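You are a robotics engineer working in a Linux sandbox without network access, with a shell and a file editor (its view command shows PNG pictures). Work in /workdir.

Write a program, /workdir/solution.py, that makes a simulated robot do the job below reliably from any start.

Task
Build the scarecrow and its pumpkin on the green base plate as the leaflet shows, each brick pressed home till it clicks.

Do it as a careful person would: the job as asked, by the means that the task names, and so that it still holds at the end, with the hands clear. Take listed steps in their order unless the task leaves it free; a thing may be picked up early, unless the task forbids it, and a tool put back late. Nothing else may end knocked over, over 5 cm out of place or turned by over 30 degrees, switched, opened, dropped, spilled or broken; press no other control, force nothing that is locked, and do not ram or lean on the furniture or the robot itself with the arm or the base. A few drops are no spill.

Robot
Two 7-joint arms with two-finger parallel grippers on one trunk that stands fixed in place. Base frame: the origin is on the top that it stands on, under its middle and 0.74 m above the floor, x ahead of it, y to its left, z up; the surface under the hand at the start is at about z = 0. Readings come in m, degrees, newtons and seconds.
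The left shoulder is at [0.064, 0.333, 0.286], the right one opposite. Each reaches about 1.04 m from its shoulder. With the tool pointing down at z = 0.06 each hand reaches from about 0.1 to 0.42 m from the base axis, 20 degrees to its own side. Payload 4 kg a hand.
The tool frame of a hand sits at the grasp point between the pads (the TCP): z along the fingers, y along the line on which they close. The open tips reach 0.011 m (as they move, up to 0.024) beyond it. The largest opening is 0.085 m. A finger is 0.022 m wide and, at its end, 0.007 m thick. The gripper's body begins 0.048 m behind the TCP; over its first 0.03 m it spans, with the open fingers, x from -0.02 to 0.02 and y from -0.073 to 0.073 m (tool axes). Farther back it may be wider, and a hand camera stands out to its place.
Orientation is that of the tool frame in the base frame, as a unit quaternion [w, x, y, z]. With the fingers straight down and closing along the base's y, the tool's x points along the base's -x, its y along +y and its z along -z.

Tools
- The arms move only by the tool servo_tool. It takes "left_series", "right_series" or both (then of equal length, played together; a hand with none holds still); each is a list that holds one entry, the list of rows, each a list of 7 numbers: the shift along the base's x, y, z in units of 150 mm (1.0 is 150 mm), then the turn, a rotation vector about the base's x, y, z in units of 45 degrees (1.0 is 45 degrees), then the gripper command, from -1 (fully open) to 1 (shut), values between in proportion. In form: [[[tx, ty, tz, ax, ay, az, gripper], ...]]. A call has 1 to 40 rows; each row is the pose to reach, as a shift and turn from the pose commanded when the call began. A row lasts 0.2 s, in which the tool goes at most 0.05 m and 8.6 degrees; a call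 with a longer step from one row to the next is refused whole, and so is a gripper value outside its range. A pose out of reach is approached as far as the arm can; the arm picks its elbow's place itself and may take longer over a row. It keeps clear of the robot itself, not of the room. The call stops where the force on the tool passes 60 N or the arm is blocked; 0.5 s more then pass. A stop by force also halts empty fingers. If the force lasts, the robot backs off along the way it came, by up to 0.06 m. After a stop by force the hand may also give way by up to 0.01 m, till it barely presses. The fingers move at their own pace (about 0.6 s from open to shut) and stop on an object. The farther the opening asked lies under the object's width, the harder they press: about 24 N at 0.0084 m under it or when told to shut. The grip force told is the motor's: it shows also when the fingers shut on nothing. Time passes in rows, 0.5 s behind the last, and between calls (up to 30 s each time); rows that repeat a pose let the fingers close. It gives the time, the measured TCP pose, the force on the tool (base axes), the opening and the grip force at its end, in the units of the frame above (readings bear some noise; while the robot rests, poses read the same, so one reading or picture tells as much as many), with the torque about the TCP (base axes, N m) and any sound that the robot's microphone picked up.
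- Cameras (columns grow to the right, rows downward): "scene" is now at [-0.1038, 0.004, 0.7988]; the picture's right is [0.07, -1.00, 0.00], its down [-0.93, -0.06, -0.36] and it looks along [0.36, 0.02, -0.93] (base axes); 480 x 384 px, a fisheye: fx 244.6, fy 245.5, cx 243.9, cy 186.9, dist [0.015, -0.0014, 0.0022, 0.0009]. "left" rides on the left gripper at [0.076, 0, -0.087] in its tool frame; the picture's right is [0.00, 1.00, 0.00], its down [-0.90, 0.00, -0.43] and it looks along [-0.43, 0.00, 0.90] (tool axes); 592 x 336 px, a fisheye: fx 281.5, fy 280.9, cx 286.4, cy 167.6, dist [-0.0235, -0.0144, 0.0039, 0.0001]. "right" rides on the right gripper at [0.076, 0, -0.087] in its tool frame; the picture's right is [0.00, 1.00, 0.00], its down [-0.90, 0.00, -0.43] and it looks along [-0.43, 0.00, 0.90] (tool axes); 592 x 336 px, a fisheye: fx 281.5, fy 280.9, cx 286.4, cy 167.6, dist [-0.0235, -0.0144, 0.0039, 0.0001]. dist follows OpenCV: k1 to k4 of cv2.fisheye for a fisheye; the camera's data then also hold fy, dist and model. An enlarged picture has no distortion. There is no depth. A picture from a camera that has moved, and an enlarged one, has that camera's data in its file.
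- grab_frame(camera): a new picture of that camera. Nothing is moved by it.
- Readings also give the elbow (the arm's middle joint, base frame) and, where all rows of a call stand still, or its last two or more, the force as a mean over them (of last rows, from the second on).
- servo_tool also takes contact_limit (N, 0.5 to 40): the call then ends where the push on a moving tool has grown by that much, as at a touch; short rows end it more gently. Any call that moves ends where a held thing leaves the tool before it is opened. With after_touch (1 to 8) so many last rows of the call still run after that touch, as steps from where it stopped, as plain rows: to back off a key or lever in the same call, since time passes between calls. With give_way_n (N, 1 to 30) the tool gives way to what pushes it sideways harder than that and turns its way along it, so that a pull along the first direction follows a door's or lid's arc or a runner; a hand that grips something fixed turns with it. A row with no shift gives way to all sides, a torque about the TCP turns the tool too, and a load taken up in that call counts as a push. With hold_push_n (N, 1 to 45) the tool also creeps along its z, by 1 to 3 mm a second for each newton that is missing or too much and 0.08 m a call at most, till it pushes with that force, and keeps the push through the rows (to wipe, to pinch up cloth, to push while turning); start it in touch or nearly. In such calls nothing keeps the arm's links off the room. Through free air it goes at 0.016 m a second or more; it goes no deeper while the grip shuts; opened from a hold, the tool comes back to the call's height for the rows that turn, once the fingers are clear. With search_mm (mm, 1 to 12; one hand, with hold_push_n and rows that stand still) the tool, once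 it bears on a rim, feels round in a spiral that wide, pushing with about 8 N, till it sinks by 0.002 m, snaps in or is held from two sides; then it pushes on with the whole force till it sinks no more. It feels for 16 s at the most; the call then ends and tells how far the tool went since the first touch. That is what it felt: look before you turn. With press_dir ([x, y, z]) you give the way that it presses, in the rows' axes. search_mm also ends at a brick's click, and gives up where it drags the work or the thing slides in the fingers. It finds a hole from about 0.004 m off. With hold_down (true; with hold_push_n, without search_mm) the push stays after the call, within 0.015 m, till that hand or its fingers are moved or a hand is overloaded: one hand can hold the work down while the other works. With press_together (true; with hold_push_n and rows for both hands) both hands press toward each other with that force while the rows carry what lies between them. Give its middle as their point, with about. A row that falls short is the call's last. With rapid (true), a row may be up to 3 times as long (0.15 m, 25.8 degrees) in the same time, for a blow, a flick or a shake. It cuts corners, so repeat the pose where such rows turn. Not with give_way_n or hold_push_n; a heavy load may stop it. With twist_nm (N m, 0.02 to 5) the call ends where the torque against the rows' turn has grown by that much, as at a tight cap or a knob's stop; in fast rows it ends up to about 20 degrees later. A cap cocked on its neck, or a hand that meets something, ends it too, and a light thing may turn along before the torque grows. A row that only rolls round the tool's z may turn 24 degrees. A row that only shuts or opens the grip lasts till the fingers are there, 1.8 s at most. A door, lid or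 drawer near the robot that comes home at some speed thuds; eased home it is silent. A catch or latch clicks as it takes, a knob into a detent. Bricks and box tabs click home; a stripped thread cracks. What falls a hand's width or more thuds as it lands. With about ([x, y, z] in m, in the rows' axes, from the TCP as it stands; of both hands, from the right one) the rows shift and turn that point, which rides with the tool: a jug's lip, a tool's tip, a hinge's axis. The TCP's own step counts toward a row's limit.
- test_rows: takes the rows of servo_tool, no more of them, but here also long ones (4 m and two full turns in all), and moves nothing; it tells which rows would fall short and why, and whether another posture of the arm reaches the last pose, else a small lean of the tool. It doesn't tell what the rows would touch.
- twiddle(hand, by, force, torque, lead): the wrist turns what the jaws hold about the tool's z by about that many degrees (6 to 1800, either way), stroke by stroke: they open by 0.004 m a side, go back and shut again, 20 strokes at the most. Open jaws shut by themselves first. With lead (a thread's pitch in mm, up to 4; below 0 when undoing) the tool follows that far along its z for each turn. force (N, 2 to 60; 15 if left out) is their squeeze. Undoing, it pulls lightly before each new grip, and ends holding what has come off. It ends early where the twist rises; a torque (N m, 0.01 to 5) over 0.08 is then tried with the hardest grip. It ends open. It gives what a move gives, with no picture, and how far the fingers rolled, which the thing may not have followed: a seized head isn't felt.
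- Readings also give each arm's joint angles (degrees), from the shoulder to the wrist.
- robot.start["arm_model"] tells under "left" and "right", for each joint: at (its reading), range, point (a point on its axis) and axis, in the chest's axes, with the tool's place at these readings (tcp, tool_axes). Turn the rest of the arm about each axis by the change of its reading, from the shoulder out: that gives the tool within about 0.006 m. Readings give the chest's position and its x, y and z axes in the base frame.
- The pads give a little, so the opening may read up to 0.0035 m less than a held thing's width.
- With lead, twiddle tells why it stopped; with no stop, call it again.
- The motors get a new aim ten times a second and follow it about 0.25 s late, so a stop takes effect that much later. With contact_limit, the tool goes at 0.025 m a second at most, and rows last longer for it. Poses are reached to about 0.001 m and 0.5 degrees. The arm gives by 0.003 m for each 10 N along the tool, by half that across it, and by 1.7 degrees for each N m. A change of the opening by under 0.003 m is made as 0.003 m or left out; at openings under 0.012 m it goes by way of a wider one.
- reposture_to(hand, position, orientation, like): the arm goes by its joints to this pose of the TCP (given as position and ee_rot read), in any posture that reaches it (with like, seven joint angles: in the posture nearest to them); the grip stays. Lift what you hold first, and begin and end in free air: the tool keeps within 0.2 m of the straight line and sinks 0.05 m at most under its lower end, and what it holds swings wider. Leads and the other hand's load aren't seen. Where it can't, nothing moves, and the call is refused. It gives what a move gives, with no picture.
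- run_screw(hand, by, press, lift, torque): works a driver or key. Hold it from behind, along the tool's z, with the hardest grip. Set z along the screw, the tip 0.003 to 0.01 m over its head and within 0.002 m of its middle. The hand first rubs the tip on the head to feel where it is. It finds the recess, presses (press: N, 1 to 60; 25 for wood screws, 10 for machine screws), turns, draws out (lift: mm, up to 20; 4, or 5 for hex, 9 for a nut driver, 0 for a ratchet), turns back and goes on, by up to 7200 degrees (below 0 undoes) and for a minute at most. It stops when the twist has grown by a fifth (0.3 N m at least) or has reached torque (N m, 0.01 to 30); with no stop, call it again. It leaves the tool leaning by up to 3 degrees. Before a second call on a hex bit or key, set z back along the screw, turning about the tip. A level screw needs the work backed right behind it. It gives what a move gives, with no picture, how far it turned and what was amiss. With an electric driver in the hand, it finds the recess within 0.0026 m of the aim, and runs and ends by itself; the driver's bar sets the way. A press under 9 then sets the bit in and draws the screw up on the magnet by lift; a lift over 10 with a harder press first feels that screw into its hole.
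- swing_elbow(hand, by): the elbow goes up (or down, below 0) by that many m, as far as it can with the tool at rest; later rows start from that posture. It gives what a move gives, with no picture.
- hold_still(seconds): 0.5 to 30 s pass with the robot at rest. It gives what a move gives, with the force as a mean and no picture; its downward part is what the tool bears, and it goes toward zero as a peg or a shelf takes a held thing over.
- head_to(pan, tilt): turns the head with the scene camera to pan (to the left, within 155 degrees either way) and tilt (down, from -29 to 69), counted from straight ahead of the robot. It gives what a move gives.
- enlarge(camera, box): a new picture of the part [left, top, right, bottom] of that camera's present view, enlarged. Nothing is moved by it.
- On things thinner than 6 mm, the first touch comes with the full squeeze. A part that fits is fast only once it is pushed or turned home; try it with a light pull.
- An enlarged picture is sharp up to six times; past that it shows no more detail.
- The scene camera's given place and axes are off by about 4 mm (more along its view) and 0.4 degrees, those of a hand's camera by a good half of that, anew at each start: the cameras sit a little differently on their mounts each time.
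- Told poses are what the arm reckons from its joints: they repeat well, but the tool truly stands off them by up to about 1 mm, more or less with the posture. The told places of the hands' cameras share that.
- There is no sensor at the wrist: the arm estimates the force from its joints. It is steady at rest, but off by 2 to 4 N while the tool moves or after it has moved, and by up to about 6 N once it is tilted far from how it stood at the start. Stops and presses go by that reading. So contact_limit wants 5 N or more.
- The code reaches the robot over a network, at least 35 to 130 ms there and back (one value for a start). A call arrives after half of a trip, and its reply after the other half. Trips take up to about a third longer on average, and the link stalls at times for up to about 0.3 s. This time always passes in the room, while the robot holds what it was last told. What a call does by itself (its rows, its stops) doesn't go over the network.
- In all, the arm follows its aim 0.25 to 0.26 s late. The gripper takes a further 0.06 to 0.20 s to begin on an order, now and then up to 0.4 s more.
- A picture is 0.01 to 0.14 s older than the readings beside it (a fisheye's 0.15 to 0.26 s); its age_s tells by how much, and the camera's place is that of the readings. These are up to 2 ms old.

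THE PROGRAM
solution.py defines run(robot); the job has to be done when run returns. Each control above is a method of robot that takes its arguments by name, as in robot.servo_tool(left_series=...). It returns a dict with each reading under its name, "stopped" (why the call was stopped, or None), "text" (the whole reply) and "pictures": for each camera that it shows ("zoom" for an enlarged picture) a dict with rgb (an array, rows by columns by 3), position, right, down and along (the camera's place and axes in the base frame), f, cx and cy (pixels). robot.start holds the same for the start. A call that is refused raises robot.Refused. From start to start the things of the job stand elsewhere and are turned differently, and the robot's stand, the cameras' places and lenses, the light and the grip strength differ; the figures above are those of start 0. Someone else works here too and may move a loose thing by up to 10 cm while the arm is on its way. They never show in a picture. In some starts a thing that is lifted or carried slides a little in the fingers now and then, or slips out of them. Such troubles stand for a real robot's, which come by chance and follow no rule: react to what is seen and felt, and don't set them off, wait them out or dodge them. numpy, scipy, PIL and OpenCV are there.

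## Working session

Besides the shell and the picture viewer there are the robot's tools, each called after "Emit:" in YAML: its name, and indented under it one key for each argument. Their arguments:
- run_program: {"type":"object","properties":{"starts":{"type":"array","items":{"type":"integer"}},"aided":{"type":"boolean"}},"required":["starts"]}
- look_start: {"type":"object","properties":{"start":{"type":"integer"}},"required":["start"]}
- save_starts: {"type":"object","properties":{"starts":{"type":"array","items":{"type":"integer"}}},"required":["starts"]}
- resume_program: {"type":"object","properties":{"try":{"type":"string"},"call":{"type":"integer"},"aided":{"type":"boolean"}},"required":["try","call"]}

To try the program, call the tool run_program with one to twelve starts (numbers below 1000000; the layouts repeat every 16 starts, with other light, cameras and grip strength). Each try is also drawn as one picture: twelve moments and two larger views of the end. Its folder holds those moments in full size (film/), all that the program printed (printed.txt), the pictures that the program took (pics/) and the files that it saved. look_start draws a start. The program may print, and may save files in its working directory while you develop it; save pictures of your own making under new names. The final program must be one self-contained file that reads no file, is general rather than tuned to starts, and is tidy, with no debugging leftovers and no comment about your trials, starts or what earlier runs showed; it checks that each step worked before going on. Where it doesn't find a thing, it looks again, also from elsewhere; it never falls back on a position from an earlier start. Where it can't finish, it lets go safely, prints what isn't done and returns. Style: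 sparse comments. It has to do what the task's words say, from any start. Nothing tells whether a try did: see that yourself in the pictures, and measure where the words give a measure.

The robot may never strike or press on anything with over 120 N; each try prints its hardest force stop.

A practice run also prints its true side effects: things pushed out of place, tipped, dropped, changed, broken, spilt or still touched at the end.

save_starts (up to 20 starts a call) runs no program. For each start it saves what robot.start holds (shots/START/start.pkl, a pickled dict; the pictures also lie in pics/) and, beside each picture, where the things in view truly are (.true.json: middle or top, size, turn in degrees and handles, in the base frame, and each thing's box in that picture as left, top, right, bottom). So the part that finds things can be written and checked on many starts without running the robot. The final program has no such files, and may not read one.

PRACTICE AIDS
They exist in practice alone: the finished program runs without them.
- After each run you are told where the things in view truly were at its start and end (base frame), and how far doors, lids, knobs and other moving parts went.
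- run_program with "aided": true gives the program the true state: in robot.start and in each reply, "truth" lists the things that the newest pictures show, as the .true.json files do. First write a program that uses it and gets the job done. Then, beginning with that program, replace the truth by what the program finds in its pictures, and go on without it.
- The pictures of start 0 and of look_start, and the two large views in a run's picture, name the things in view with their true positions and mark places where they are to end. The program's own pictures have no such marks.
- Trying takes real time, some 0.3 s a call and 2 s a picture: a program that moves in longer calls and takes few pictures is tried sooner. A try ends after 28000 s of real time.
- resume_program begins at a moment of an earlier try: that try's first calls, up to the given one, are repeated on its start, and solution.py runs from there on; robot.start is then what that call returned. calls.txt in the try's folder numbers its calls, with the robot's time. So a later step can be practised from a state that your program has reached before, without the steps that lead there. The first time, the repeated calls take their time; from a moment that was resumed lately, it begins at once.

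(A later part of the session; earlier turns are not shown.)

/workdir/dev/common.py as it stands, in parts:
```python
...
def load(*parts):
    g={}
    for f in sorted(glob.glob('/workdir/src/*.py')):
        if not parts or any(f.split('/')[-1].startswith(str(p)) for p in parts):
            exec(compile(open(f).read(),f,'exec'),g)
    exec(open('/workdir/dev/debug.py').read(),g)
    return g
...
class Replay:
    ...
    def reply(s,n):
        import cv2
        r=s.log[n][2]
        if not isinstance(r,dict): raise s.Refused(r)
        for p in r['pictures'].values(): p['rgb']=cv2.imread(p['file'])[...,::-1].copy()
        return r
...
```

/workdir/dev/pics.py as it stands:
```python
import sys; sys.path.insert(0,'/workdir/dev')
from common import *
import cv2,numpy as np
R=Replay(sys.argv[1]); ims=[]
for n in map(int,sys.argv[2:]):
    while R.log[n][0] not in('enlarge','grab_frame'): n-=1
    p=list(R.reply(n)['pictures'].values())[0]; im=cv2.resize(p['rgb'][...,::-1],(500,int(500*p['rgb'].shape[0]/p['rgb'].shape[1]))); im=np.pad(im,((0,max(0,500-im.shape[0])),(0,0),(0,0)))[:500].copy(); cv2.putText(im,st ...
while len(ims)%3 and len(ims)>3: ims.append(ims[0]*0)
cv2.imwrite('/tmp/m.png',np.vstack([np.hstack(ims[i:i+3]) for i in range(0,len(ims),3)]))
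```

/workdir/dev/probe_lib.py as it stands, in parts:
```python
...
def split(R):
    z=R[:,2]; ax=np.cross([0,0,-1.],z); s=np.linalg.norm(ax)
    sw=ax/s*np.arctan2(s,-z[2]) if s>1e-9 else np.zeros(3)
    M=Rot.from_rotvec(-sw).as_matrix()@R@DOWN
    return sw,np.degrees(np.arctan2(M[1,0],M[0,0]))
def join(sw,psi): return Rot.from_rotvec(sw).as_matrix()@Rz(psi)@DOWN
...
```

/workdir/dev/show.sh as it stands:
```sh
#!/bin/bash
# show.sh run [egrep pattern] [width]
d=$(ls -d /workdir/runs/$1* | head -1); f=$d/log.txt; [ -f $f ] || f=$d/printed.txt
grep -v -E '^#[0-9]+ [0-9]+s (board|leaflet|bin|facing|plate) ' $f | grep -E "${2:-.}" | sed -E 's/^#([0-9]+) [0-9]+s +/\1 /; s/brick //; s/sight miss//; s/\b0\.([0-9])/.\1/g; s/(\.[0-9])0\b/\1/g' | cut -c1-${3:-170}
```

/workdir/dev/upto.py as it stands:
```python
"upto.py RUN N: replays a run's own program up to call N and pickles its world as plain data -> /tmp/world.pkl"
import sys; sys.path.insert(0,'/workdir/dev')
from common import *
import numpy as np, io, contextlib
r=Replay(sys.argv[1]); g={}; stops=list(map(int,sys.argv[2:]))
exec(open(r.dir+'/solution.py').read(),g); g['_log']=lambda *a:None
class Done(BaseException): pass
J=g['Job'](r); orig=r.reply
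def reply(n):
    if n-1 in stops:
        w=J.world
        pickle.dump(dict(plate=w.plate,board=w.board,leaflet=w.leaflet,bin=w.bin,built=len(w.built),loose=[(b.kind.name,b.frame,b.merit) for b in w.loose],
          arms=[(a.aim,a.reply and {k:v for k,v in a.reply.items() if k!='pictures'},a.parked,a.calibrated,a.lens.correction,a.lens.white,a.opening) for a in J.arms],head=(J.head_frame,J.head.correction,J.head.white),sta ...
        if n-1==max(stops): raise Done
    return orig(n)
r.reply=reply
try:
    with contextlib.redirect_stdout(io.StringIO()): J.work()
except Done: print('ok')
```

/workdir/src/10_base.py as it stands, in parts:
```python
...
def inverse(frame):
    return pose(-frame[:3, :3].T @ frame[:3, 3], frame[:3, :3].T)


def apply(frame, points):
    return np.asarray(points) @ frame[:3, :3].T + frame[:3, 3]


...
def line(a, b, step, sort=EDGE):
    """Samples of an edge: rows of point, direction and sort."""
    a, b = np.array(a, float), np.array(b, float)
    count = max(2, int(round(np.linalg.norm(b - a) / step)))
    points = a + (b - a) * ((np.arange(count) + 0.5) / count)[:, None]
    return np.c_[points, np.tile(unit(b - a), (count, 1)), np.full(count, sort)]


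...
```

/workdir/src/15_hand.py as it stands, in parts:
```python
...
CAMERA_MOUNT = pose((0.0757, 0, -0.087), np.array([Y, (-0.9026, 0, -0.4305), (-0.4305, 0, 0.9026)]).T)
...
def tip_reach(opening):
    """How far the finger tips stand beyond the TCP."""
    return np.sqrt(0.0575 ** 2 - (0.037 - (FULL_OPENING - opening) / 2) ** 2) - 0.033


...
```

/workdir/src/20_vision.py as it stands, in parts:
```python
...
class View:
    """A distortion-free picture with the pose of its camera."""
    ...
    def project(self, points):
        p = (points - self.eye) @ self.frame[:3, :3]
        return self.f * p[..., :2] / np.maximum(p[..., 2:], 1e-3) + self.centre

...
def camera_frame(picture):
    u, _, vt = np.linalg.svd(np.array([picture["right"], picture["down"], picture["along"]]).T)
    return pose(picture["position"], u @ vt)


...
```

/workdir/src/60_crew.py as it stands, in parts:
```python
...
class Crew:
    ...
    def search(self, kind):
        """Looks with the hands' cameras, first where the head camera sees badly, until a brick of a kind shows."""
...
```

```bash
cd /workdir; dev/show.sh 023_start38 . 200 | awk '$1>=205 && $1<=310' | cut -c1-220
```

```text
212  [1.2 -.2 45 -.2 .4 -.2] slid [.3 .4] n1 sup [.88 .84] plate [.8 .0] [.79 .87]
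214  [-.0 -.1 12 -.3 .3 -.2] slid [.1 .1] n1 sup [.86 .86] plate [.3 .0] [.8 .85]
216 dab [-.16 .04 4.1] 4.2
223 press .0:4 .3:6 .4:8 .5:11 .5:14 .6:14 .7:17 1.2:19 | side [.8 .0] moved [-.4 .5] 
225 press .0:19 .2:21 1.6:20 | side [.2 -.7] moved [.2 .1] 
226  [.4 .1 1.4 .7 1.0 .0] slid [.1 .1] n1 sup [.78 .85] plate [.4 .0] [.78 .84]
255 > F [-.2 -.2 .9] z 102.0 w .0 ['stops so far: 1', 'stopped in row 2 (left hand): the arm was blocked; the commanded pose is now the measured one']
255 !! the left arm stopped: stopped in row 2 (left hand): the arm was blocked; the commanded pose is now the measured one
256 > F [-.5 .0 1.1] z 102.1 w .0 ['stops so far: 1']
258 > F [.4 -1.0 .8] z 128.2 w .0 ['stops so far: 1']
259 > F [-.8 -1.4 .4] z 106.3 w .0 ['stops so far: 1']
260 > F [-.4 -1.9 .7] z 104.4 w .0 ['stops so far: 1']
261 > F [-.7 -1.6 1.4] z 102.2 w .0 ['stops so far: 1']
262 > F [-.7 -1.2 4.1] z 101.9 w .0 ['stops so far: 1']
263 > F [-.9 -1.6 5.7] z 101.9 w .0 ['stops so far: 1']
264 > F [.2 -2.9 7.4] z 101.9 w .0 ['stops so far: 1']
265 > F [.3 -3.7 9.7] z 101.8 w .0 ['stops so far: 1']
266 > F [-1.6 -.1 13] z 101.8 w .0 ['stops so far: 1']
267 > F [-.2 -2.7 15] z 101.8 w .0 ['stops so far: 1']
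268 > F [-.5 -1.6 18] z 101.8 w .0 ['stops so far: 1']
269 > F [.4 -2.6 20] z 101.8 w .0 ['stops so far: 1']
270 > F [-.7 -3.0 22] z 101.7 w .0 ['stops so far: 1']
271 > F [-.1 -2.2 25] z 101.7 w .0 ['stops so far: 1']
272 > F [-.5 -1.0 27] z 101.7 w .0 ['stops so far: 1']
273 > F [-.3 -3.4 29] z 101.7 w .0 ['stops so far: 1']
274 > F [-.7 -2.4 32] z 101.7 w .0 ['stops so far: 1']
275 > F [-1.1 -1.1 34] z 101.7 w .0 ['stops so far: 1']
276 > F [-.2 -2.3 36] z 101.7 w .0 ['stops so far: 1']
277 > F [-.1 -3.0 38] z 101.9 w .0 ['stops so far: 1']
278 > F [-.6 -1.8 41] z 101.9 w .0 ['stops so far: 1']
279 > F [-.7 -2.5 43] z 101.9 w .0 ['stops so far: 1']
280 > F [-1.0 -1.3 46] z 101.9 w .0 ['stops so far: 1']
281 > F [-.1 .7 1.9] z 102.0 w .0 ['stops so far: 2', 'stopped in row 2 (left hand): the arm was blocked; the commanded pose is now the measured one']
281 !! the left arm stopped: stopped in row 2 (left hand): the arm was blocked; the commanded pose is now the measured one
282 > F [.0 .2 1.2] z 102.0 w .0 ['stops so far: 2']
284 > F [.3 -.1 .3] z 128.0 w .0 ['stops so far: 2']
285 > F [-.3 -.7 .4] z 106.6 w .0 ['stops so far: 2']
286 > F [.0 -1.0 1.1] z 104.2 w .0 ['stops so far: 2']
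287 > F [.0 .1 2.2] z 102.2 w .0 ['stops so far: 2']
288 > F [.0 1.1 4.5] z 102.0 w .0 ['stops so far: 2']
289 > F [1.5 -1.3 4.9] z 102.0 w .0 ['stops so far: 2']
290 > F [.2 -.1 7.8] z 102.0 w .0 ['stops so far: 2']
291 > F [.5 -3.3 9.2] z 101.9 w .0 ['stops so far: 2']
292 > F [-.3 -.1 12] z 101.9 w .0 ['stops so far: 2']
293 > F [1.0 -2.9 14] z 101.9 w .0 ['stops so far: 2']
294 > F [.6 -1.9 17] z 101.9 w .0 ['stops so far: 2']
295 > F [-.9 -.3 20] z 101.9 w .0 ['stops so far: 2']
296 > F [.0 -1.1 22] z 101.9 w .0 ['stops so far: 2']
297 > F [-.1 -2.0 24] z 101.9 w .0 ['stops so far: 2']
298 > F [.6 -1.1 27] z 101.9 w .0 ['stops so far: 2']
299 > F [.5 -2.1 29] z 101.9 w .0 ['stops so far: 2']
300 > F [.0 -.8 32] z 101.9 w .0 ['stops so far: 2']
301 > F [.0 -1.5 34] z 101.8 w .0 ['stops so far: 2']
302 > F [-.1 -2.0 37] z 101.9 w .0 ['stops so far: 2']
303 > F [.7 -1.3 39] z 101.8 w .0 ['stops so far: 2']
304 > F [.6 -1.8 41] z 101.8 w .0 ['stops so far: 2']
305 > F [.2 -.6 44] z 101.8 w .0 ['stops so far: 2']
306 > F [.0 -1.2 46] z 101.8 w .0 ['stops so far: 2']
307 > F [.7 .1 .9] z 102.0 w .0 ['heard: click', 'stops so far: 3', 'stopped in row 2 (left hand): the arm was blocked; the commanded pose is now the measured one']
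307 !! the left arm stopped: stopped in row 2 (left hand): the arm was blocked; the commanded pose is now the measured one
308 > F [1.0 .3 1.0] z 102.0 w .0 ['stops so far: 3']
310 > F [-.2 .1 -.4] z 127.8 w .0 ['stops so far: 3']
```

```bash
cd /workdir && export OMP_NUM_THREADS=1; dev/show.sh 023_start38 . 200 | awk '$1>=66 && $1<=185' | grep -v -E '^[0-9]+ (dab|\[)' | cut -c1-190; python3 dev/pics.py 023_start38 232 243 266
```

```text
72 > F [-.2 -.9 -.3] z 99.4 w .5 ['stopped in row 10 (right hand): the held thing left the tool; the commanded pose is now the measured one']
72 !! the right arm stopped: stopped in row 10 (right hand): the held thing left the tool; the commanded pose is now the measured one
79 on structure [(array([ .266, -.27 ,  .03 ]), np.float64(.73))]
79 plan left brown 2x3 [266 -270 30] -> right boot cost .4 tilt .72 w 47
92 calibration left [1.34 -.85 -5.06] [-.09 -.04 -.04] worst 1.01 .74 .76 [197 181 156]
92 plan left brown 2x3 [266 -270 30] -> right boot cost .68 tilt .72 w 47
98 seen [-.84 -.31 .16] z 20.51 lean .11 merit 1.85
98 plan left brown 2x3 [266 -270 30] -> right boot cost .02 tilt .11 w 47
106  [-.4 -1.2 48 -.5 -.3 -.2] slid [.6 .5] n1 sup [.83 .74] plate [.9 .1] [.78 .87]
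108  [.7 -.1 12 -.3 -.2 -.0] slid [.2 .3] n1 sup [.74 .74] plate [.2 .0] [.76 .79]
118 press .0:4 .1:5 .1:8 .4:10 .4:11 .8:14 3.1:12 3.2:17 3.2:20 | side [.5 .5] moved [-.1 .4] 
120 press .0:20 .1:22 .3:25 | side [.0 .1] moved [.1 .1] CLICK
121  [-.1 -.1 .3 .6 .3 .2] slid [.2 1.1] n1 sup [.7 .83] plate [.2 .0] [.75 .79]
124 plan left blue 2x2 [452 16 9.6] -> left leg cost .56 tilt .0 w 47
130 seen [6.13 .18 .74] z .52 lean .59 merit 1.87
130 plan left blue 2x2 [458 16 10] -> left leg cost .6 tilt .59 w 47
138  [.6 .2 45 -.1 -.8 -.2] slid [1.1 .9] n1 sup [.84 .7] plate [.5 .1] [.74 .85]
140  [1.0 -.9 12 -.5 .2 -.2] slid [.3 .3] n1 sup [.86 .77] plate [.4 .0] [.75 .81]
147 press .0:3 .3:5 .5:7 .9:9 2.9:9 3.4:11 | side [.1 -.4] moved [-.1 .5] CLICK
148  [.2 .1 .5 .1 .5 -.0] slid [.2 .1] n1 sup [.79 .78] plate [.4 .2] [.76 .83]
151 plan left blue 2x2 [312 126 9.6] -> right leg cost .04 tilt .0 w 47
157 seen [2.39 2.35 .86] z .81 lean .13 merit 1.83
157 plan left blue 2x2 [315 128 10] -> right leg cost .08 tilt .13 w 47
163 !! the fingers missed the blue 2x2 brick
163 plan left blue 2x2 [315 128 10] -> right leg cost .74 tilt .13 w 47
170 seen [79 37 -.46] z .28 lean .42 merit 1.79
170 plan left blue 2x2 [394 165 10.0] -> right leg cost .2 tilt .42 w 47
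176 seen [.3 -.27 .44] z .67 lean .45 merit 1.93
176 plan left blue 2x2 [395 165 10] -> right leg cost .06 tilt .45 w 47
184  [.0 .9 45 -.4 -.3 -.0] slid [2.8 .5] n1 sup [.88 .66] plate [.3 .0] [.74 .8]
```

View /tmp/m.png

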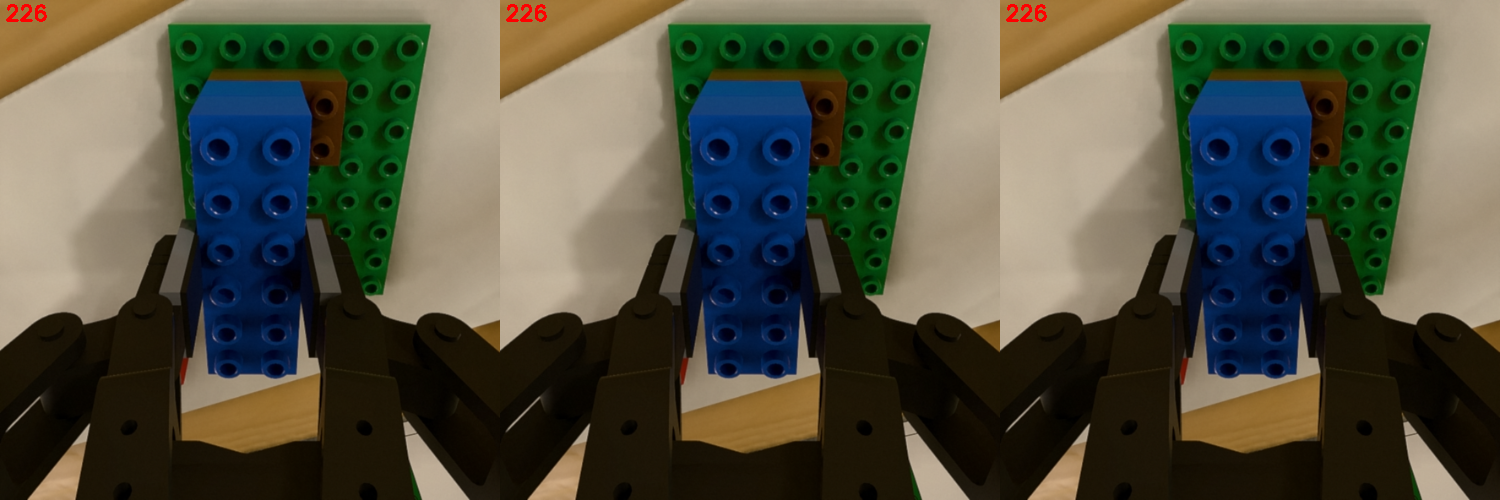

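```bash
cd /workdir && cat > /tmp/hips.py <<'EOF'
import glob,re,os
for d in sorted(glob.glob('/workdir/runs/02[0-9]_*')+glob.glob('/workdir/runs/016_start1')):
    f=d+'/log.txt' if os.path.exists(d+'/log.txt') else d+'/printed.txt'
    cur=None; rows={}
    for l in open(f):
        m=re.search(r'plan (\w+) .* -> ([a-z ]+) cost',l)
        if m: cur=m.group(2)
        if ' press ' in l and '|' in l and cur:
            pts=l.split(' press ')[1].split('|')[0].split(); rows.setdefault(cur,[]).append(pts[-1]+'!'*l.count('CLICK'))
        elif 'click' in l and cur: rows.setdefault(cur,[]).append('(c)')
    print(os.path.basename(d),' | '.join(k.split()[-1][:4]+' '+' '.join(v[:7]) for k,v in rows.items()))
EOF
python3 /tmp/hips.py; python3 - <<'EOF'
import sys; sys.path.insert(0,'/workdir/dev')
from common import *
R=Replay('023_start38')
for a,b in ((227,256),(310,334)):
  print(' '.join('%.1f:%.0f%s'%(r['left_position'][2]*1e3,r['left_wrist_force'][2],r.get('heard','')) for k,kw,r in R.log[a:b] if k=='servo_tool'))
print([(n,r.get('heard')) for n,(k,kw,r) in enumerate(R.log) if isinstance(r,dict) and r.get('heard')])
print(R.log[254][2]['left_position'],R.log[254][2]['left_joint angles'])
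EOF
```

```text
016_start1 boot 1.0:25 4.8:23! | boot 1.7:20 4.2:20! | leg 5.6:9! | leg 4.1:8! | hips 2.4:21 8.4:34! | ches 2.2:22 8.8:22! | arms 1.4:23 0.7:23 3.9:20 9.0:35! | hand 4.9:13! | hand 5.4:11! | head 4.6:12! | brim 5.3:11! | hat 5.4:13! | pump 5.9:10!
020_start3 boot 3.1:14! | boot 3.1:16! | leg 0.1:22 3.4:11! | leg 0.1:20 3.1:11! | hips 2.7:23 3.5:52 | ches 1.3:22 5.5:26! | arms 0.8:21 6.2:27! | hand 2.9:11! | hand 3.3:14! | head 3.5:24! | brim 3.0:11! | hat 3.3:14! | pump 3.0:18!
021_start1 
022_start32 boot 3.6:18! | boot 3.6:18! | leg 3.5:18! | leg 3.1:10! | hips 0.8:17 3.6:20 4.2:21! | ches 1.2:17 1.8:22 6.8:26! | arms 0.7:21 2.7:23 6.7:28! | hand 3.5:18! | hand 3.3:10! | head 3.1:8! (c) 3.2:26 3.9:25 4.4:52 | brim 3.7:14! | hat 3.2:19 0.3:21! | pump 3.4:13!
022_start34 boot 0.1:18 0.4:28 4.0:17! | boot 3.0:12! | leg 3.1:10! | leg 2.9:13! | hips 1.6:19 2.0:19 4.5:38! | ches 0.5:20 1.9:20 4.1:24! | arms 0.5:20 1.3:20 5.4:26! | hand 0.3:20 0.0:26 3.1:11! | hand 4.4:13! | head 2.9:10! | brim 3.3:13!
022_start37 boot 3.3:12! | boot 3.2:15! | leg 3.3:12! | leg 2.8:11! | hips 0.8:22 2.7:20 | ches (c) 0.5:19 6.1:22! | arms 0.4:19 1.8:19 4.2:28! | hand 3.4:12! | hand 2.9:10! | head 3.0:11! | brim 3.1:11! | hat 2.9:18 0.6:29! | pump 3.2:9!
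023_start34 boot 0.2:20 0.2:30 0.1:18 0.2:28 0.1:18 0.1:27 3.0:14! | boot 3.0:16! | leg 3.4:17! | leg 3.1:11! | hips 0.5:18 2.4:19 3.5:25! | ches 0.5:19 0.3:26 6.2:26! | arms 0.4:18 2.3:20 3.9:24! | hand 3.1:11! | hand 3.4:8! | head 3.2:17! (c) 3.9:25!! 5.1:27!! 4.1:50 | brim 3.0:10! | hat 3.1:13! | pump 3.1:16!
023_start38 boot 3.2:12! | boot 3.2:20 0.3:25! | leg 3.4:11! | leg 3.5:15! | hips 1.2:19 1.6:20 (c)
023_start39 boot 3.0:11! | boot 2.9:19! | leg 3.2:11! | leg 3.3:10! | hips 0.6:20 2.2:19 5.4:24! | ches 0.5:18 2.1:22 5.4:31! | arms 0.5:18 2.5:22 5.2:24! | hand 3.6:11! | hand 3.0:10! | head 3.0:10! | brim 2.9:9! | hat 0.2:20 4.5:17! | pump 2.5:19 0.0:27 2.6:51 3.1:9!
023_start40 boot 3.2:20! | boot 0.4:20 0.4:26 3.3:10! | leg 3.1:11! | leg 2.9:13! | hips 0.6:18 2.2:20 4.0:28! | ches 0.6:18 2.5:21 4.9:25! | arms 0.5:20 2.3:19 4.0:30! | hand 3.5:19! | hand 3.9:17! | head 3.2:10! | brim 3.6:9! | hat 3.1:13! | pump 3.8:17!
023_start41 boot 3.5:13! | boot 3.3:16! | leg 0.3:19 5.4:16! | leg 3.0:15! | hips 0.8:19 2.7:19 3.7:30! | ches 0.5:18 2.5:21 4.2:24! | arms 0.5:20 1.9:20 4.3:25! | hand 3.2:17 0.3:21! | hand 2.2:22 1.2:25! | head 3.3:13! | brim 0.3:20 4.3:14! | hat 0.2:18 0.1:29 3.0:19! | pump 3.5:16!
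023_start42 boot 3.4:12! | boot 0.0:19 4.3:16! | leg 3.1:9! | leg 3.1:19! | hips 1.5:20 1.6:18 4.5:30! | ches 0.4:21 2.2:18 4.0:24! | arms 0.4:17 1.6:21 5.2:35! | hand 3.3:17! | hand 4.2:9! | head 3.7:15! | brim 3.2:10! 4.2:27 3.5:26 4.7:53! | hat 3.0:14! | pump 3.0:16!
85.5:1 85.4:1 128.8:-1 128.8:-1 129.5:0 106.2:2 104.2:1 102.6:2 102.6:5 102.5:7 102.5:9 102.4:11 102.4:14 102.4:16 102.4:19 102.4:21 102.3:23 102.1:25 101.9:28 101.8:31 101.8:32 101.8:34 101.8:37 101.8:40 101.8:42 101.8:44 101.8:46 102.0:1
127.8:-0 106.2:2 104.9:1 102.5:2 102.0:3 102.0:6 101.9:8 101.9:10 101.9:12 101.9:14 101.9:17 101.9:20 101.7:22 101.7:24 101.7:27 101.7:29 101.7:31 101.7:34 101.6:36 101.6:38 101.6:41 101.6:43 101.4:46 101.7:2
[(48, 'click'), (120, 'click'), (147, 'click'), (194, 'click'), (307, 'click')]
[0.2953, -0.2828, 0.1018] [63.4, 57.2, -13.8, 53.7, 12.3, 68.2, 130.2]
```

```bash
cd /workdir && cat > dev/seq.py <<'EOF'
import sys; sys.path.insert(0,'/workdir/dev')
from common import *
import numpy as np
R=Replay(sys.argv[1]); a,b=map(int,sys.argv[2:4]); p0=None; out=[]
for n in range(a,min(b,len(R.log))):
    k,kw,r=R.log[n]
    if k!='servo_tool': out.append(k[:4]); continue
    h='left' if 'left_series' in kw else 'right'; p=np.array(r[h+'_position'])*1e3; f=r[h+'_wrist_force']
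    if p0 is None or np.abs(p-p0)[:2].max()>9: p0=p
    out.append('%d[%.1f %.1f %.1f|%.0f %.0f %.0f|w%.0f]%s'%(n,*(p-p0)[:2],p[2],*f,r[h+'_width']*1e3,r.get('heard','').upper()))
print(' '.join(out))
EOF
python3 - <<'EOF'
import sys,glob,os; sys.path.insert(0,'/workdir/dev')
from common import *
for d in sorted(glob.glob('/workdir/runs/02[0-9]_*')):
    R=Replay(os.path.basename(d)); e=[(n,r.get('heard')) for n,(k,kw,r) in enumerate(R.log) if isinstance(r,dict) and r.get('heard')]
    print(os.path.basename(d),sum(h.count('click') for n,h in e),[x for x in e if x[1]!='click'])
EOF
dev/show.sh 022_start37 . 150 | grep -A9 -m2 -e '-> hips' | tail -9; dev/show.sh 020_start3 . 150 | grep -A10 -m2 -e '-> hips' | tail -9
```

```text
020_start3 13 []
021_start1 0 []
022_start32 14 [(362, 'pop, click, thud')]
022_start34 11 []
022_start37 14 [(211, 'pop, click')]
023_start34 18 [(71, 'pop'), (366, 'pop'), (369, 'pop, pop, pop'), (381, 'click, click')]
023_start38 5 []
023_start39 13 [(341, 'thud')]
023_start40 13 []
023_start41 13 []
023_start42 14 [(478, 'pop')]
161  [.6 .2 45 -.2 -.3 .2] slid [.7 .6] n1 sup [.87 .8] plate [.7 .1] [.87 .91]
163  [.9 -.4 13 -.0 .2 -.3] slid [.0 .1] n1 sup [.85 .81] plate [.9 .0] [.88 .88]
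165 dab [.15 -.42 3.99] 6.5
169 press .0:6 .1:10 .3:12 .4:17 .8:22 | side [-.5 -.8] moved [.1 -.1] 
170 press .0:22 2.7:20 | side [.7 1.0] moved [-.2 .0] 
171  [.0 .1 .4 .6 .1 -.1] slid [.1 .1] n1 sup [.75 .84] plate [.5 .1] [.89 .86]
174 plan right red 2x4 [309 -380 19] -> chest cost .54 tilt .56 w 47
180 seen [.57 .39 .15] z 9.14 lean .21 merit 1.92
180 plan right red 2x4 [310 -380 19] -> chest cost .55 tilt .21 w 47
169  [-.2 -.3 11 -.0 -.0 -.1] slid [.0 .1] n1 sup [.81 .9] plate [.3 .0] [.82 .8]
171 dab [.17 -.13 3.63] 8.8
176 press .0:9 .1:13 .3:15 .4:19 2.2:18 2.7:23 | side [.7 -.1] moved [.0 .2] 
177  [.1 -.1 .9 -.2 -.8 -.1] slid [.1 .1] n1 sup [.75 .88] plate [.7 .0] [.84 .81]
198 press .0:0 2.0:0 3.0:6 3.0:8 3.1:12 3.1:16 3.2:20 3.2:24 3.5:28 3.5:31 3.5:36 3.5:40 3.5:45 3.5:48 3.5:52 | side [.6 -1.0] moved [.1 .0] 
199 plan left red 2x4 [440 -47 16] -> chest cost .74 tilt 14.89 w 79
205 seen [-.47 -1.12 .77] z .41 lean 13.61 merit 1.86
205 plan left red 2x4 [440 -48 17] -> chest cost .78 tilt 13.61 w 79
213  [-.9 -.8 45 -.4 -.0 -.1] slid [1.5 .5] n1 sup [.91 .77] plate [.3 .1] [.77 .81]
```

```bash
cd /workdir && for a in "022_start37 165 175" "022_start37 200 214" "022_start32 348 365" "023_start34 56 76" "023_start34 355 372" "023_start42 468 482" "020_start3 194 200"; do echo "== $a"; python3 dev/seq.py $a; done
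```

```text
== 022_start37 165 175
165[0.0 0.0 87.5|-1 0 6|w32] 166[-0.1 0.0 87.4|-0 -0 11|w32] 167[-0.1 -0.1 87.2|1 1 12|w32] 168[-0.2 -0.2 87.1|1 0 17|w32] 169[0.1 -0.1 86.7|0 -0 22|w32] 170[-0.1 -0.1 84.0|2 2 21|w32] enla 172[-0.2 0.0 84.0|0 0 2|w32]CLICK 173[-0.2 -0.1 85.2|0 0 0|w40] 174[0.5 -0.2 132.9|0 -0 -1|w40]
== 022_start37 200 214
test 201[0.0 0.0 66.5|-0 1 0|w48] 202[-0.1 0.2 38.1|-0 1 0|w48] 203[-0.2 0.2 38.2|-0 1 0|w32] 204[0.4 0.3 88.7|0 -0 -1|w32] test 206[0.0 0.0 147.5|-0 0 0|w32] enla 208[0.1 0.2 114.4|0 1 0|w32] enla 210[1.9 -0.6 109.1|-0 0 1|w32] 211[0.7 -0.3 105.8|-1 0 5|w32]POP, CLICK 212[0.7 -0.3 105.6|0 -1 10|w32] 213[0.7 -0.4 105.4|-1 1 15|w32]
== 022_start32 348 365
348[0.0 0.0 189.2|-1 2 2|w32] enla 350[0.3 0.3 154.1|0 -0 2|w32] enla 352[1.0 1.1 149.2|0 -1 3|w32] 353[0.7 1.4 145.5|0 -1 5|w32] 354[0.8 1.4 145.2|-1 -1 10|w32] 355[0.5 1.3 144.6|-0 0 14|w32] 356[0.7 1.2 142.4|2 -0 12|w32]CLICK enla 358[0.4 1.1 142.4|1 -1 4|w32] 359[0.4 1.2 142.3|1 0 2|w38] 360[0.4 1.3 190.6|-0 -0 -1|w38] test 362[1.0 1.1 350.3|1 -1 1|w40]POP, CLICK, THUD repo repo
== 023_start34 56 76
enla 57[0.0 0.0 51.6|-3 0 2|w32] 58[2.2 -0.4 51.3|-2 2 10|w32] 59[2.2 -0.2 51.3|0 -0 12|w32] 60[2.2 -0.3 51.2|-3 2 19|w32] 61[2.2 -0.3 51.2|-1 2 21|w32] 62[2.2 -0.3 51.1|-2 -1 28|w32] enla 64[2.2 0.4 51.1|-1 2 3|w32] 65[0.8 0.0 50.3|-3 2 7|w32] 66[0.7 0.1 49.9|-1 -0 11|w32] 67[0.9 -0.2 49.7|-2 2 15|w32] 68[1.0 -0.3 47.3|-1 0 16|w32]CLICK enla 70[1.0 -0.3 47.3|-2 1 4|w32] 71[1.0 -0.2 47.2|-2 -0 3|w39]POP 72[0.9 0.7 95.8|-3 1 0|w39] test 74[0.0 0.0 350.9|-1 -0 1|w85] repo
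== 023_start34 355 372
enla 356[0.0 0.0 153.1|1 -1 1|w32] enla 358[-0.6 0.9 148.5|1 0 2|w32] 359[-0.2 0.4 144.5|-1 -1 7|w32] 360[-0.4 0.3 144.0|0 -0 11|w32] 361[-0.4 -0.2 142.5|1 1 13|w32] 362[-0.6 0.2 141.7|2 -1 14|w32] 363[-0.3 0.2 141.3|-1 2 20|w32]CLICK enla 365[0.1 0.1 141.4|-1 0 1|w32] 366[0.6 0.2 141.4|0 -1 1|w39]POP 367[0.4 0.0 190.1|1 -0 -1|w39] test 369[-0.6 -1.6 349.5|0 -2 0|w85]POP, POP, POP repo test
== 023_start42 468 482
enla 469[0.0 0.0 169.2|-1 -0 -1|w31] enla 471[1.1 -1.2 163.1|-1 0 -0|w31] 472[0.9 -0.9 159.4|-1 0 2|w31] 473[0.9 -0.8 159.1|-0 -1 6|w31] 474[1.1 -0.9 158.3|-1 2 9|w31] 475[1.0 -0.9 156.2|0 1 10|w31]CLICK enla 477[-0.2 -1.1 156.4|-0 0 -0|w31] 478[-0.1 -1.2 156.4|-0 0 0|w40]POP 479[0.5 -1.5 202.5|-1 1 -0|w40] test 481[0.4 -1.7 350.6|0 -0 -0|w85]
== 020_start3 194 200
194[0.0 0.0 101.1|0 1 34|w0] 195[0.0 0.0 101.1|1 -0 38|w0] 196[0.0 0.0 101.1|-0 1 43|w0] 197[-0.1 0.1 101.1|1 -0 47|w0] 198[-0.1 0.1 101.1|2 -1 51|w0] 199[-0.5 -0.1 135.5|-1 0 -2|w0]CLICK
```

```bash
cd /workdir && export OMP_NUM_THREADS=1; dev/show.sh 022_start32 . 170 | awk '$1>=340 && $1<=470'; echo; dev/show.sh 023_start34 . 170 | awk '$1>=348 && $1<=440'; sed -n '360,366p' runs/022_start32/calls.txt | cut -c1-200; python3 - <<'EOF'
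import sys; sys.path.insert(0,'/workdir/dev')
from common import *
for run,ns in (('022_start32',(362,)),('023_start34',(366,369))):
  R=Replay(run)
  for n in ns: print(run,n,[l for l in R.log[n][2]['text'].split('\n') if not l.startswith(('left_','right_','chest','head'))], len(list(R.log[n][1].values())[0][0]))
EOF
```

```text
341 seen [1.43 .5 .53] z .39 lean .5 merit 1.87
341 plan right orange round [103 71 10] -> head cost .03 tilt .5 w 47
349  [-.8 .9 47 .1 -.3 -.4] slid [1.6 .4] n1 sup [.64 .71] plate [.5 .1] [.75 .81]
351  [-.3 .4 12 .2 -.4 -.3] slid [.2 .1] n1 sup [.61 .74] plate [.3 .0] [.73 .77]
353 dab [.1 .54 3.06] 5.1
356 press .0:2 .3:6 .9:10 3.1:8 | side [1.5 .2] moved [.0 -.2] CLICK
357  [-.2 -.1 -.0 -.2 .2 -.2] slid [.1 .6] n1 sup [.55 .76] plate [.4 .2] [.72 .76]
360 plan left black 2x2 [230 -471 15] -> [356 61 25] cost 2.17 tilt 33.54 w 47
362 > F [.6 -.9 1.0] z 350.3 w 39.6 ['heard: pop, click, thud']
369 seen [2.38 -15 -4.92] z -2.54 lean 10.08 merit 1.83
369 !! the left hand cannot take the black 2x2 brick
375 structure 3 .57 .74 1.0
392 press .0:0 1.5:-1 3.1:0 3.1:2 3.1:5 3.1:6 3.1:8 3.2:11 3.2:13 3.2:16 3.2:18 3.3:21 3.2:23 3.2:26 | side [.7 -.8] moved [-.7 .3] 
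408 press .0:0 2.6:0 3.3:2 3.4:5 3.5:8 3.8:9 3.8:12 3.8:14 3.8:17 3.9:20 3.9:22 3.9:25 | side [.3 .0] moved [-.8 .1] 
435 press .0:0 1.8:-0 3.7:1 3.8:3 3.9:5 3.9:8 4.0:11 4.1:14 4.1:16 4.1:18 4.1:21 4.2:24 4.2:26 4.2:28 4.2:31 4.3:33 4.3:36 4.3:39 4.3:41 4.4:44 4.4:46 4.4:49 4.4:52 | sid
436 !! the black 2x4 plate cannot be taken
448 3 black 2x2 232,-485 10 1.83; orange round 166,62 0 .78; black 2x4 plate 327,-450 1 .69
448 plan right black 2x4 plate [328 -450 13] -> [296 -19 15] cost 1.04 tilt .73 w 79
452 seen [-.85 -.97 -.62] z 8.35 lean .74 merit 1.91
452 plan right black 2x4 plate [327 -451 12] -> [296 -19 15] cost .67 tilt .74 w 79
460 held slid [.4 1.1] n1 sup [.94 .64]
464 plan left black 2x4 plate [296 -19 12] -> brim cost .43 tilt .0 w 47

355  [.4 -.7 47 -.1 -.3 .2] slid [1.1 .6] n1 sup [.59 .83] plate [.5 .1] [.77 .85]
357  [.6 -.4 11 .1 .3 .2] slid [.2 .1] n1 sup [.61 .79] plate [.5 .0] [.74 .77]
359 dab [.63 .17 2.81] 7.0
363 press .0:5 .5:9 2.0:10 2.8:12 3.2:17 | side [-2.0 1.2] moved [-.1 -.2] CLICK
364  [-.1 -.1 -.3 .0 -.9 1.5] slid [.3 1.2] n1 sup [.67 .56] plate [.8 .6] [.76 .8]
366 > F [.3 -.9 1.4] z 141.4 w 38.7 ['heard: pop']
369 > F [.4 -1.6 .5] z 349.5 w 85.2 ['heard: pop, pop, pop']
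373 structure 7 .45 .61 .98
381 > F [1.1 .9 14] z 158.7 w .0 ['heard: click, click']
384 press .0:0 .3:4 1.4:7 3.1:8 3.6:12 3.8:18 3.8:20 3.9:25 | side [-.1 -.9] moved [.9 2.5] CLICKCLICK
397 press .0:0 1.0:2 2.6:3 3.9:6 4.9:8 5.0:13 5.0:17 5.0:22 5.1:27 | side [.3 .4] moved [.5 -3.2] CLICKCLICK
414 press .0:0 1.9:-1 3.4:2 3.5:6 3.5:10 3.6:16 3.6:20 3.7:26 3.9:31 3.9:35 4.0:40 4.0:45 4.1:50 | side [-.8 -.1] moved [.1 .2] 
415 plan right black 2x4 plate [330 -542 12] -> brim cost .02 tilt .73 w 47
421 seen [.99 -.75 .64] z 8.88 lean .82 merit 1.94
421 plan right black 2x4 plate [331 -543 12] -> brim cost .03 tilt .82 w 47
429  [.1 .5 44 -.5 -.4 .2] slid [1.2 .9] n1 sup [.85 .71] plate [.2 .0] [.87 .82]
431  [.5 .1 13 -.1 .3 .3] slid [.0 .2] n1 sup [.85 .71] plate [.2 .1] [.89 .81]
433 dab [.26 -.03 2.85] 3.5
436 press .0:2 .3:8 .8:9 3.0:10 | side [.2 1.4] moved [.2 -.1] CLICK
437  [-.3 -.0 -.1 -.3 .1 .2] slid [.0 .1] n1 sup [.88 .68] plate [.4 .1] [.89 .84]
440 plan right black 2x2 [246 -581 13] -> [329 -87 28] cost 3.61 tilt 12.66 w 54
360 519.9 s servo_tool
361 520.9 s test_rows
362 523.1 s servo_tool
363 531.6 s reposture_to
364 537.1 s reposture_to
365 542.5 s reposture_to
366 542.5 s test_rows
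022_start32 362 ['time: 523.1', "right joints allow a turn about the tool's z of: [240.0, -100.0]", 'heard: pop, click, thud'] 8
023_start34 366 ['time: 532.5', "right joints allow a turn about the tool's z of: [270.0, -180.0]", 'heard: pop'] 1
023_start34 369 ['time: 535.6', "right joints allow a turn about the tool's z of: [170.0, -190.0]", 'heard: pop, pop, pop'] 8
```

```bash
cd /workdir && export OMP_NUM_THREADS=1; python3 dev/pics.py 022_start32 357 375; cp /tmp/m.png /tmp/m1.png; python3 dev/pics.py 023_start34 364 373; cp /tmp/m.png /tmp/m2.png;  python3 dev/pics.py 023_start42 476; cp /tmp/m.png /tmp/m3.png; python3 dev/pics.py 023_start34 69; python3 -c "
import cv2,numpy as np
a,b,c,d=[cv2.imread(f'/tmp/m{k}.png') for k in (1,2,3,'')]
cv2.imwrite('/tmp/m.png',np.vstack([np.hstack([a,c]),np.hstack([b,d])]))"
```

```text
(no output)
```

View /tmp/m.png

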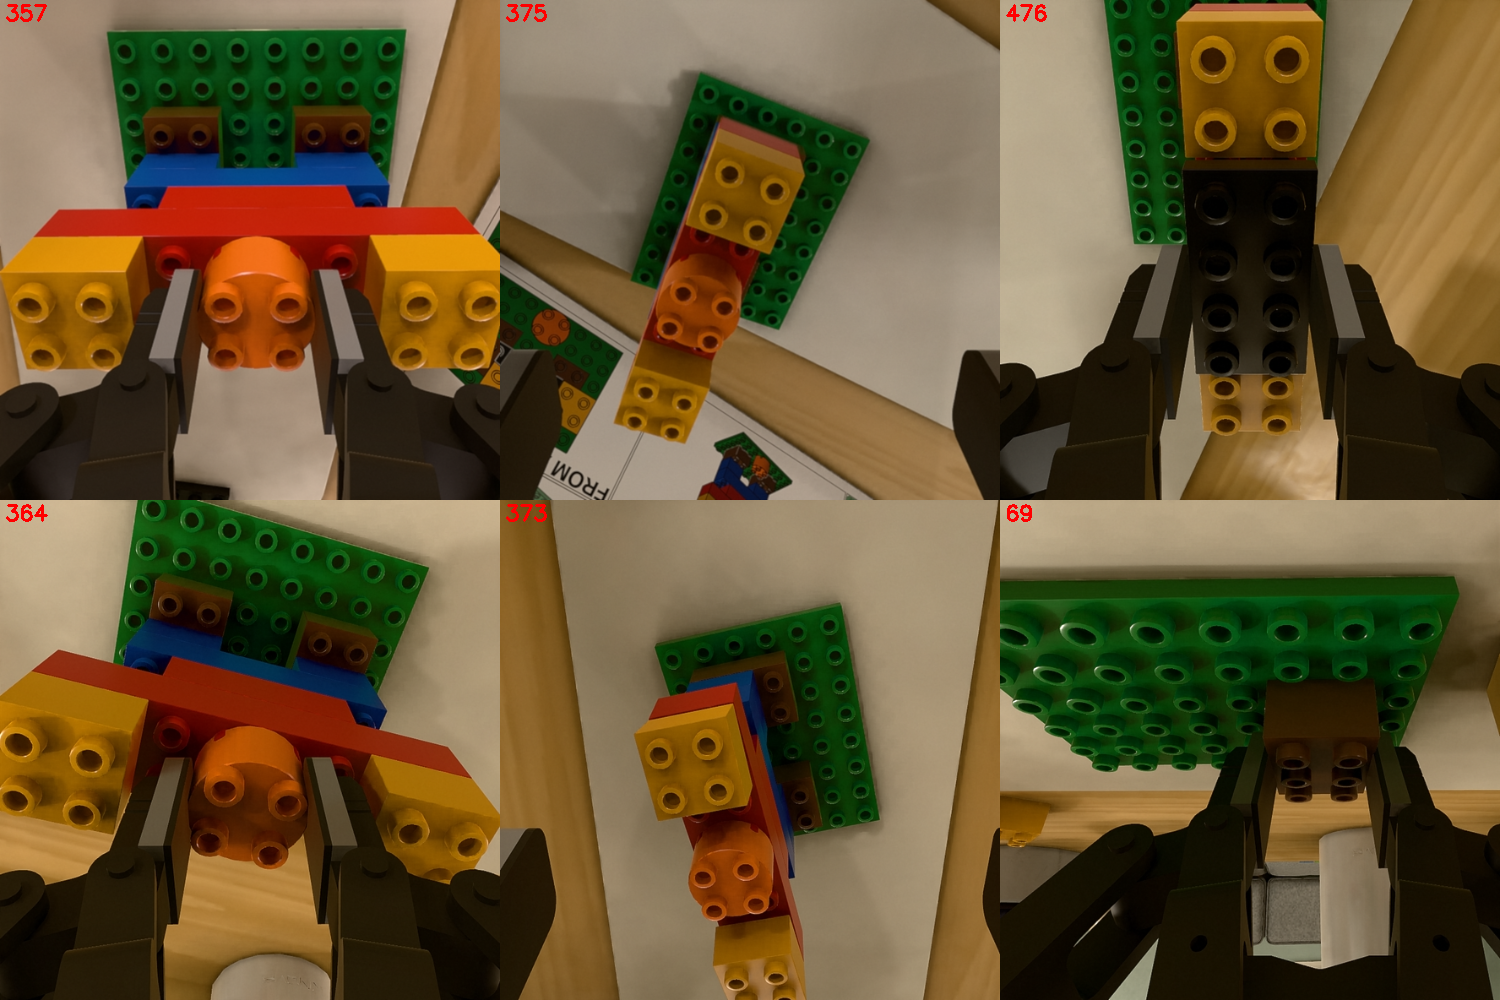

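```bash
cd /workdir && export OMP_NUM_THREADS=1; python3 dev/upto.py 023_start38 256 > /dev/null & cat > /tmp/fing.py <<'EOF'
import sys; sys.path.insert(0,'/workdir/dev')
from common import *
g=load(); globals().update(g)
R=Replay('023_start42'); n=476; r=R.reply(n); p=r['pictures']['zoom']; v=View(p['rgb'],camera_frame(p),p['f'],p['cx'],p['cy'])
tool=v.frame@inverse(CAMERA_MOUNT); w=r['right_width']; print(w,tip_reach(w))
k=2.2; im=cv2.resize(np.clip(v.rgb[...,::-1]*1.7,0,255).astype(np.uint8),None,fx=k,fy=k,interpolation=cv2.INTER_CUBIC)
P=lambda q: tuple(np.round((v.project(apply(tool,np.array(q)))+.5)*k-.5).astype(int))
tip=tip_reach(w)
for s in (-1,1):
  for t in (0,.005,.01,.015,.02):
    cv2.line(im,P((.011,s*(w/2+t),tip)),P((.011,s*(w/2+t),tip-.045)),(0,255,255) if s>0 else (0,255,0),1)
  for z in (0,.01,.02,.03,.04):
    cv2.line(im,P((.011,s*w/2,tip-z)),P((.011,s*(w/2+.02),tip-z)),(0,255,255) if s>0 else (0,255,0),1)
cv2.imwrite('/tmp/m.png',im[int(230*k):,:])
EOF
python3 /tmp/fing.py; wait
```

```text
Traceback (most recent call last):
  File "/tmp/fing.py", line 5, in <module>
    tool=v.frame@inverse(CAMERA_MOUNT); w=r['right_width']; print(w,tip_reach(w))
                                          ~^^^^^^^^^^^^^^^
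KeyError: 'right_width'
```

View /tmp/m.png

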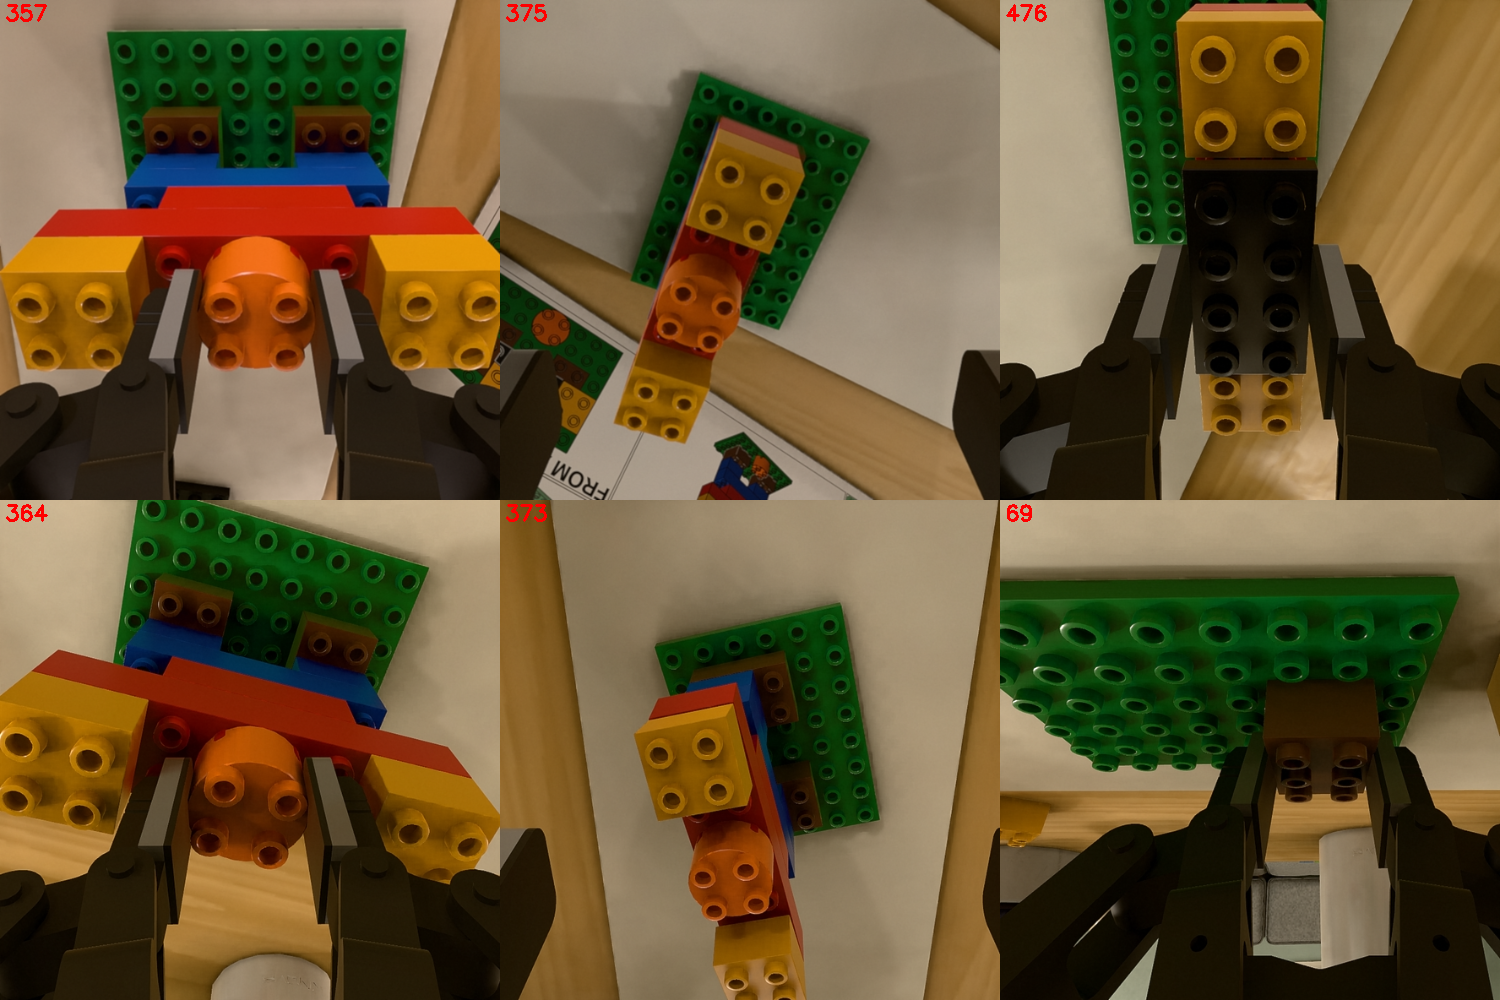

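```bash
cd /workdir && export OMP_NUM_THREADS=1; sed -i "s/w=r\['right_width'\]/w=R.log[n-1][2]['right_width']/" /tmp/fing.py && python3 /tmp/fing.py
```

```text
0.0314 0.023588072948281254
```

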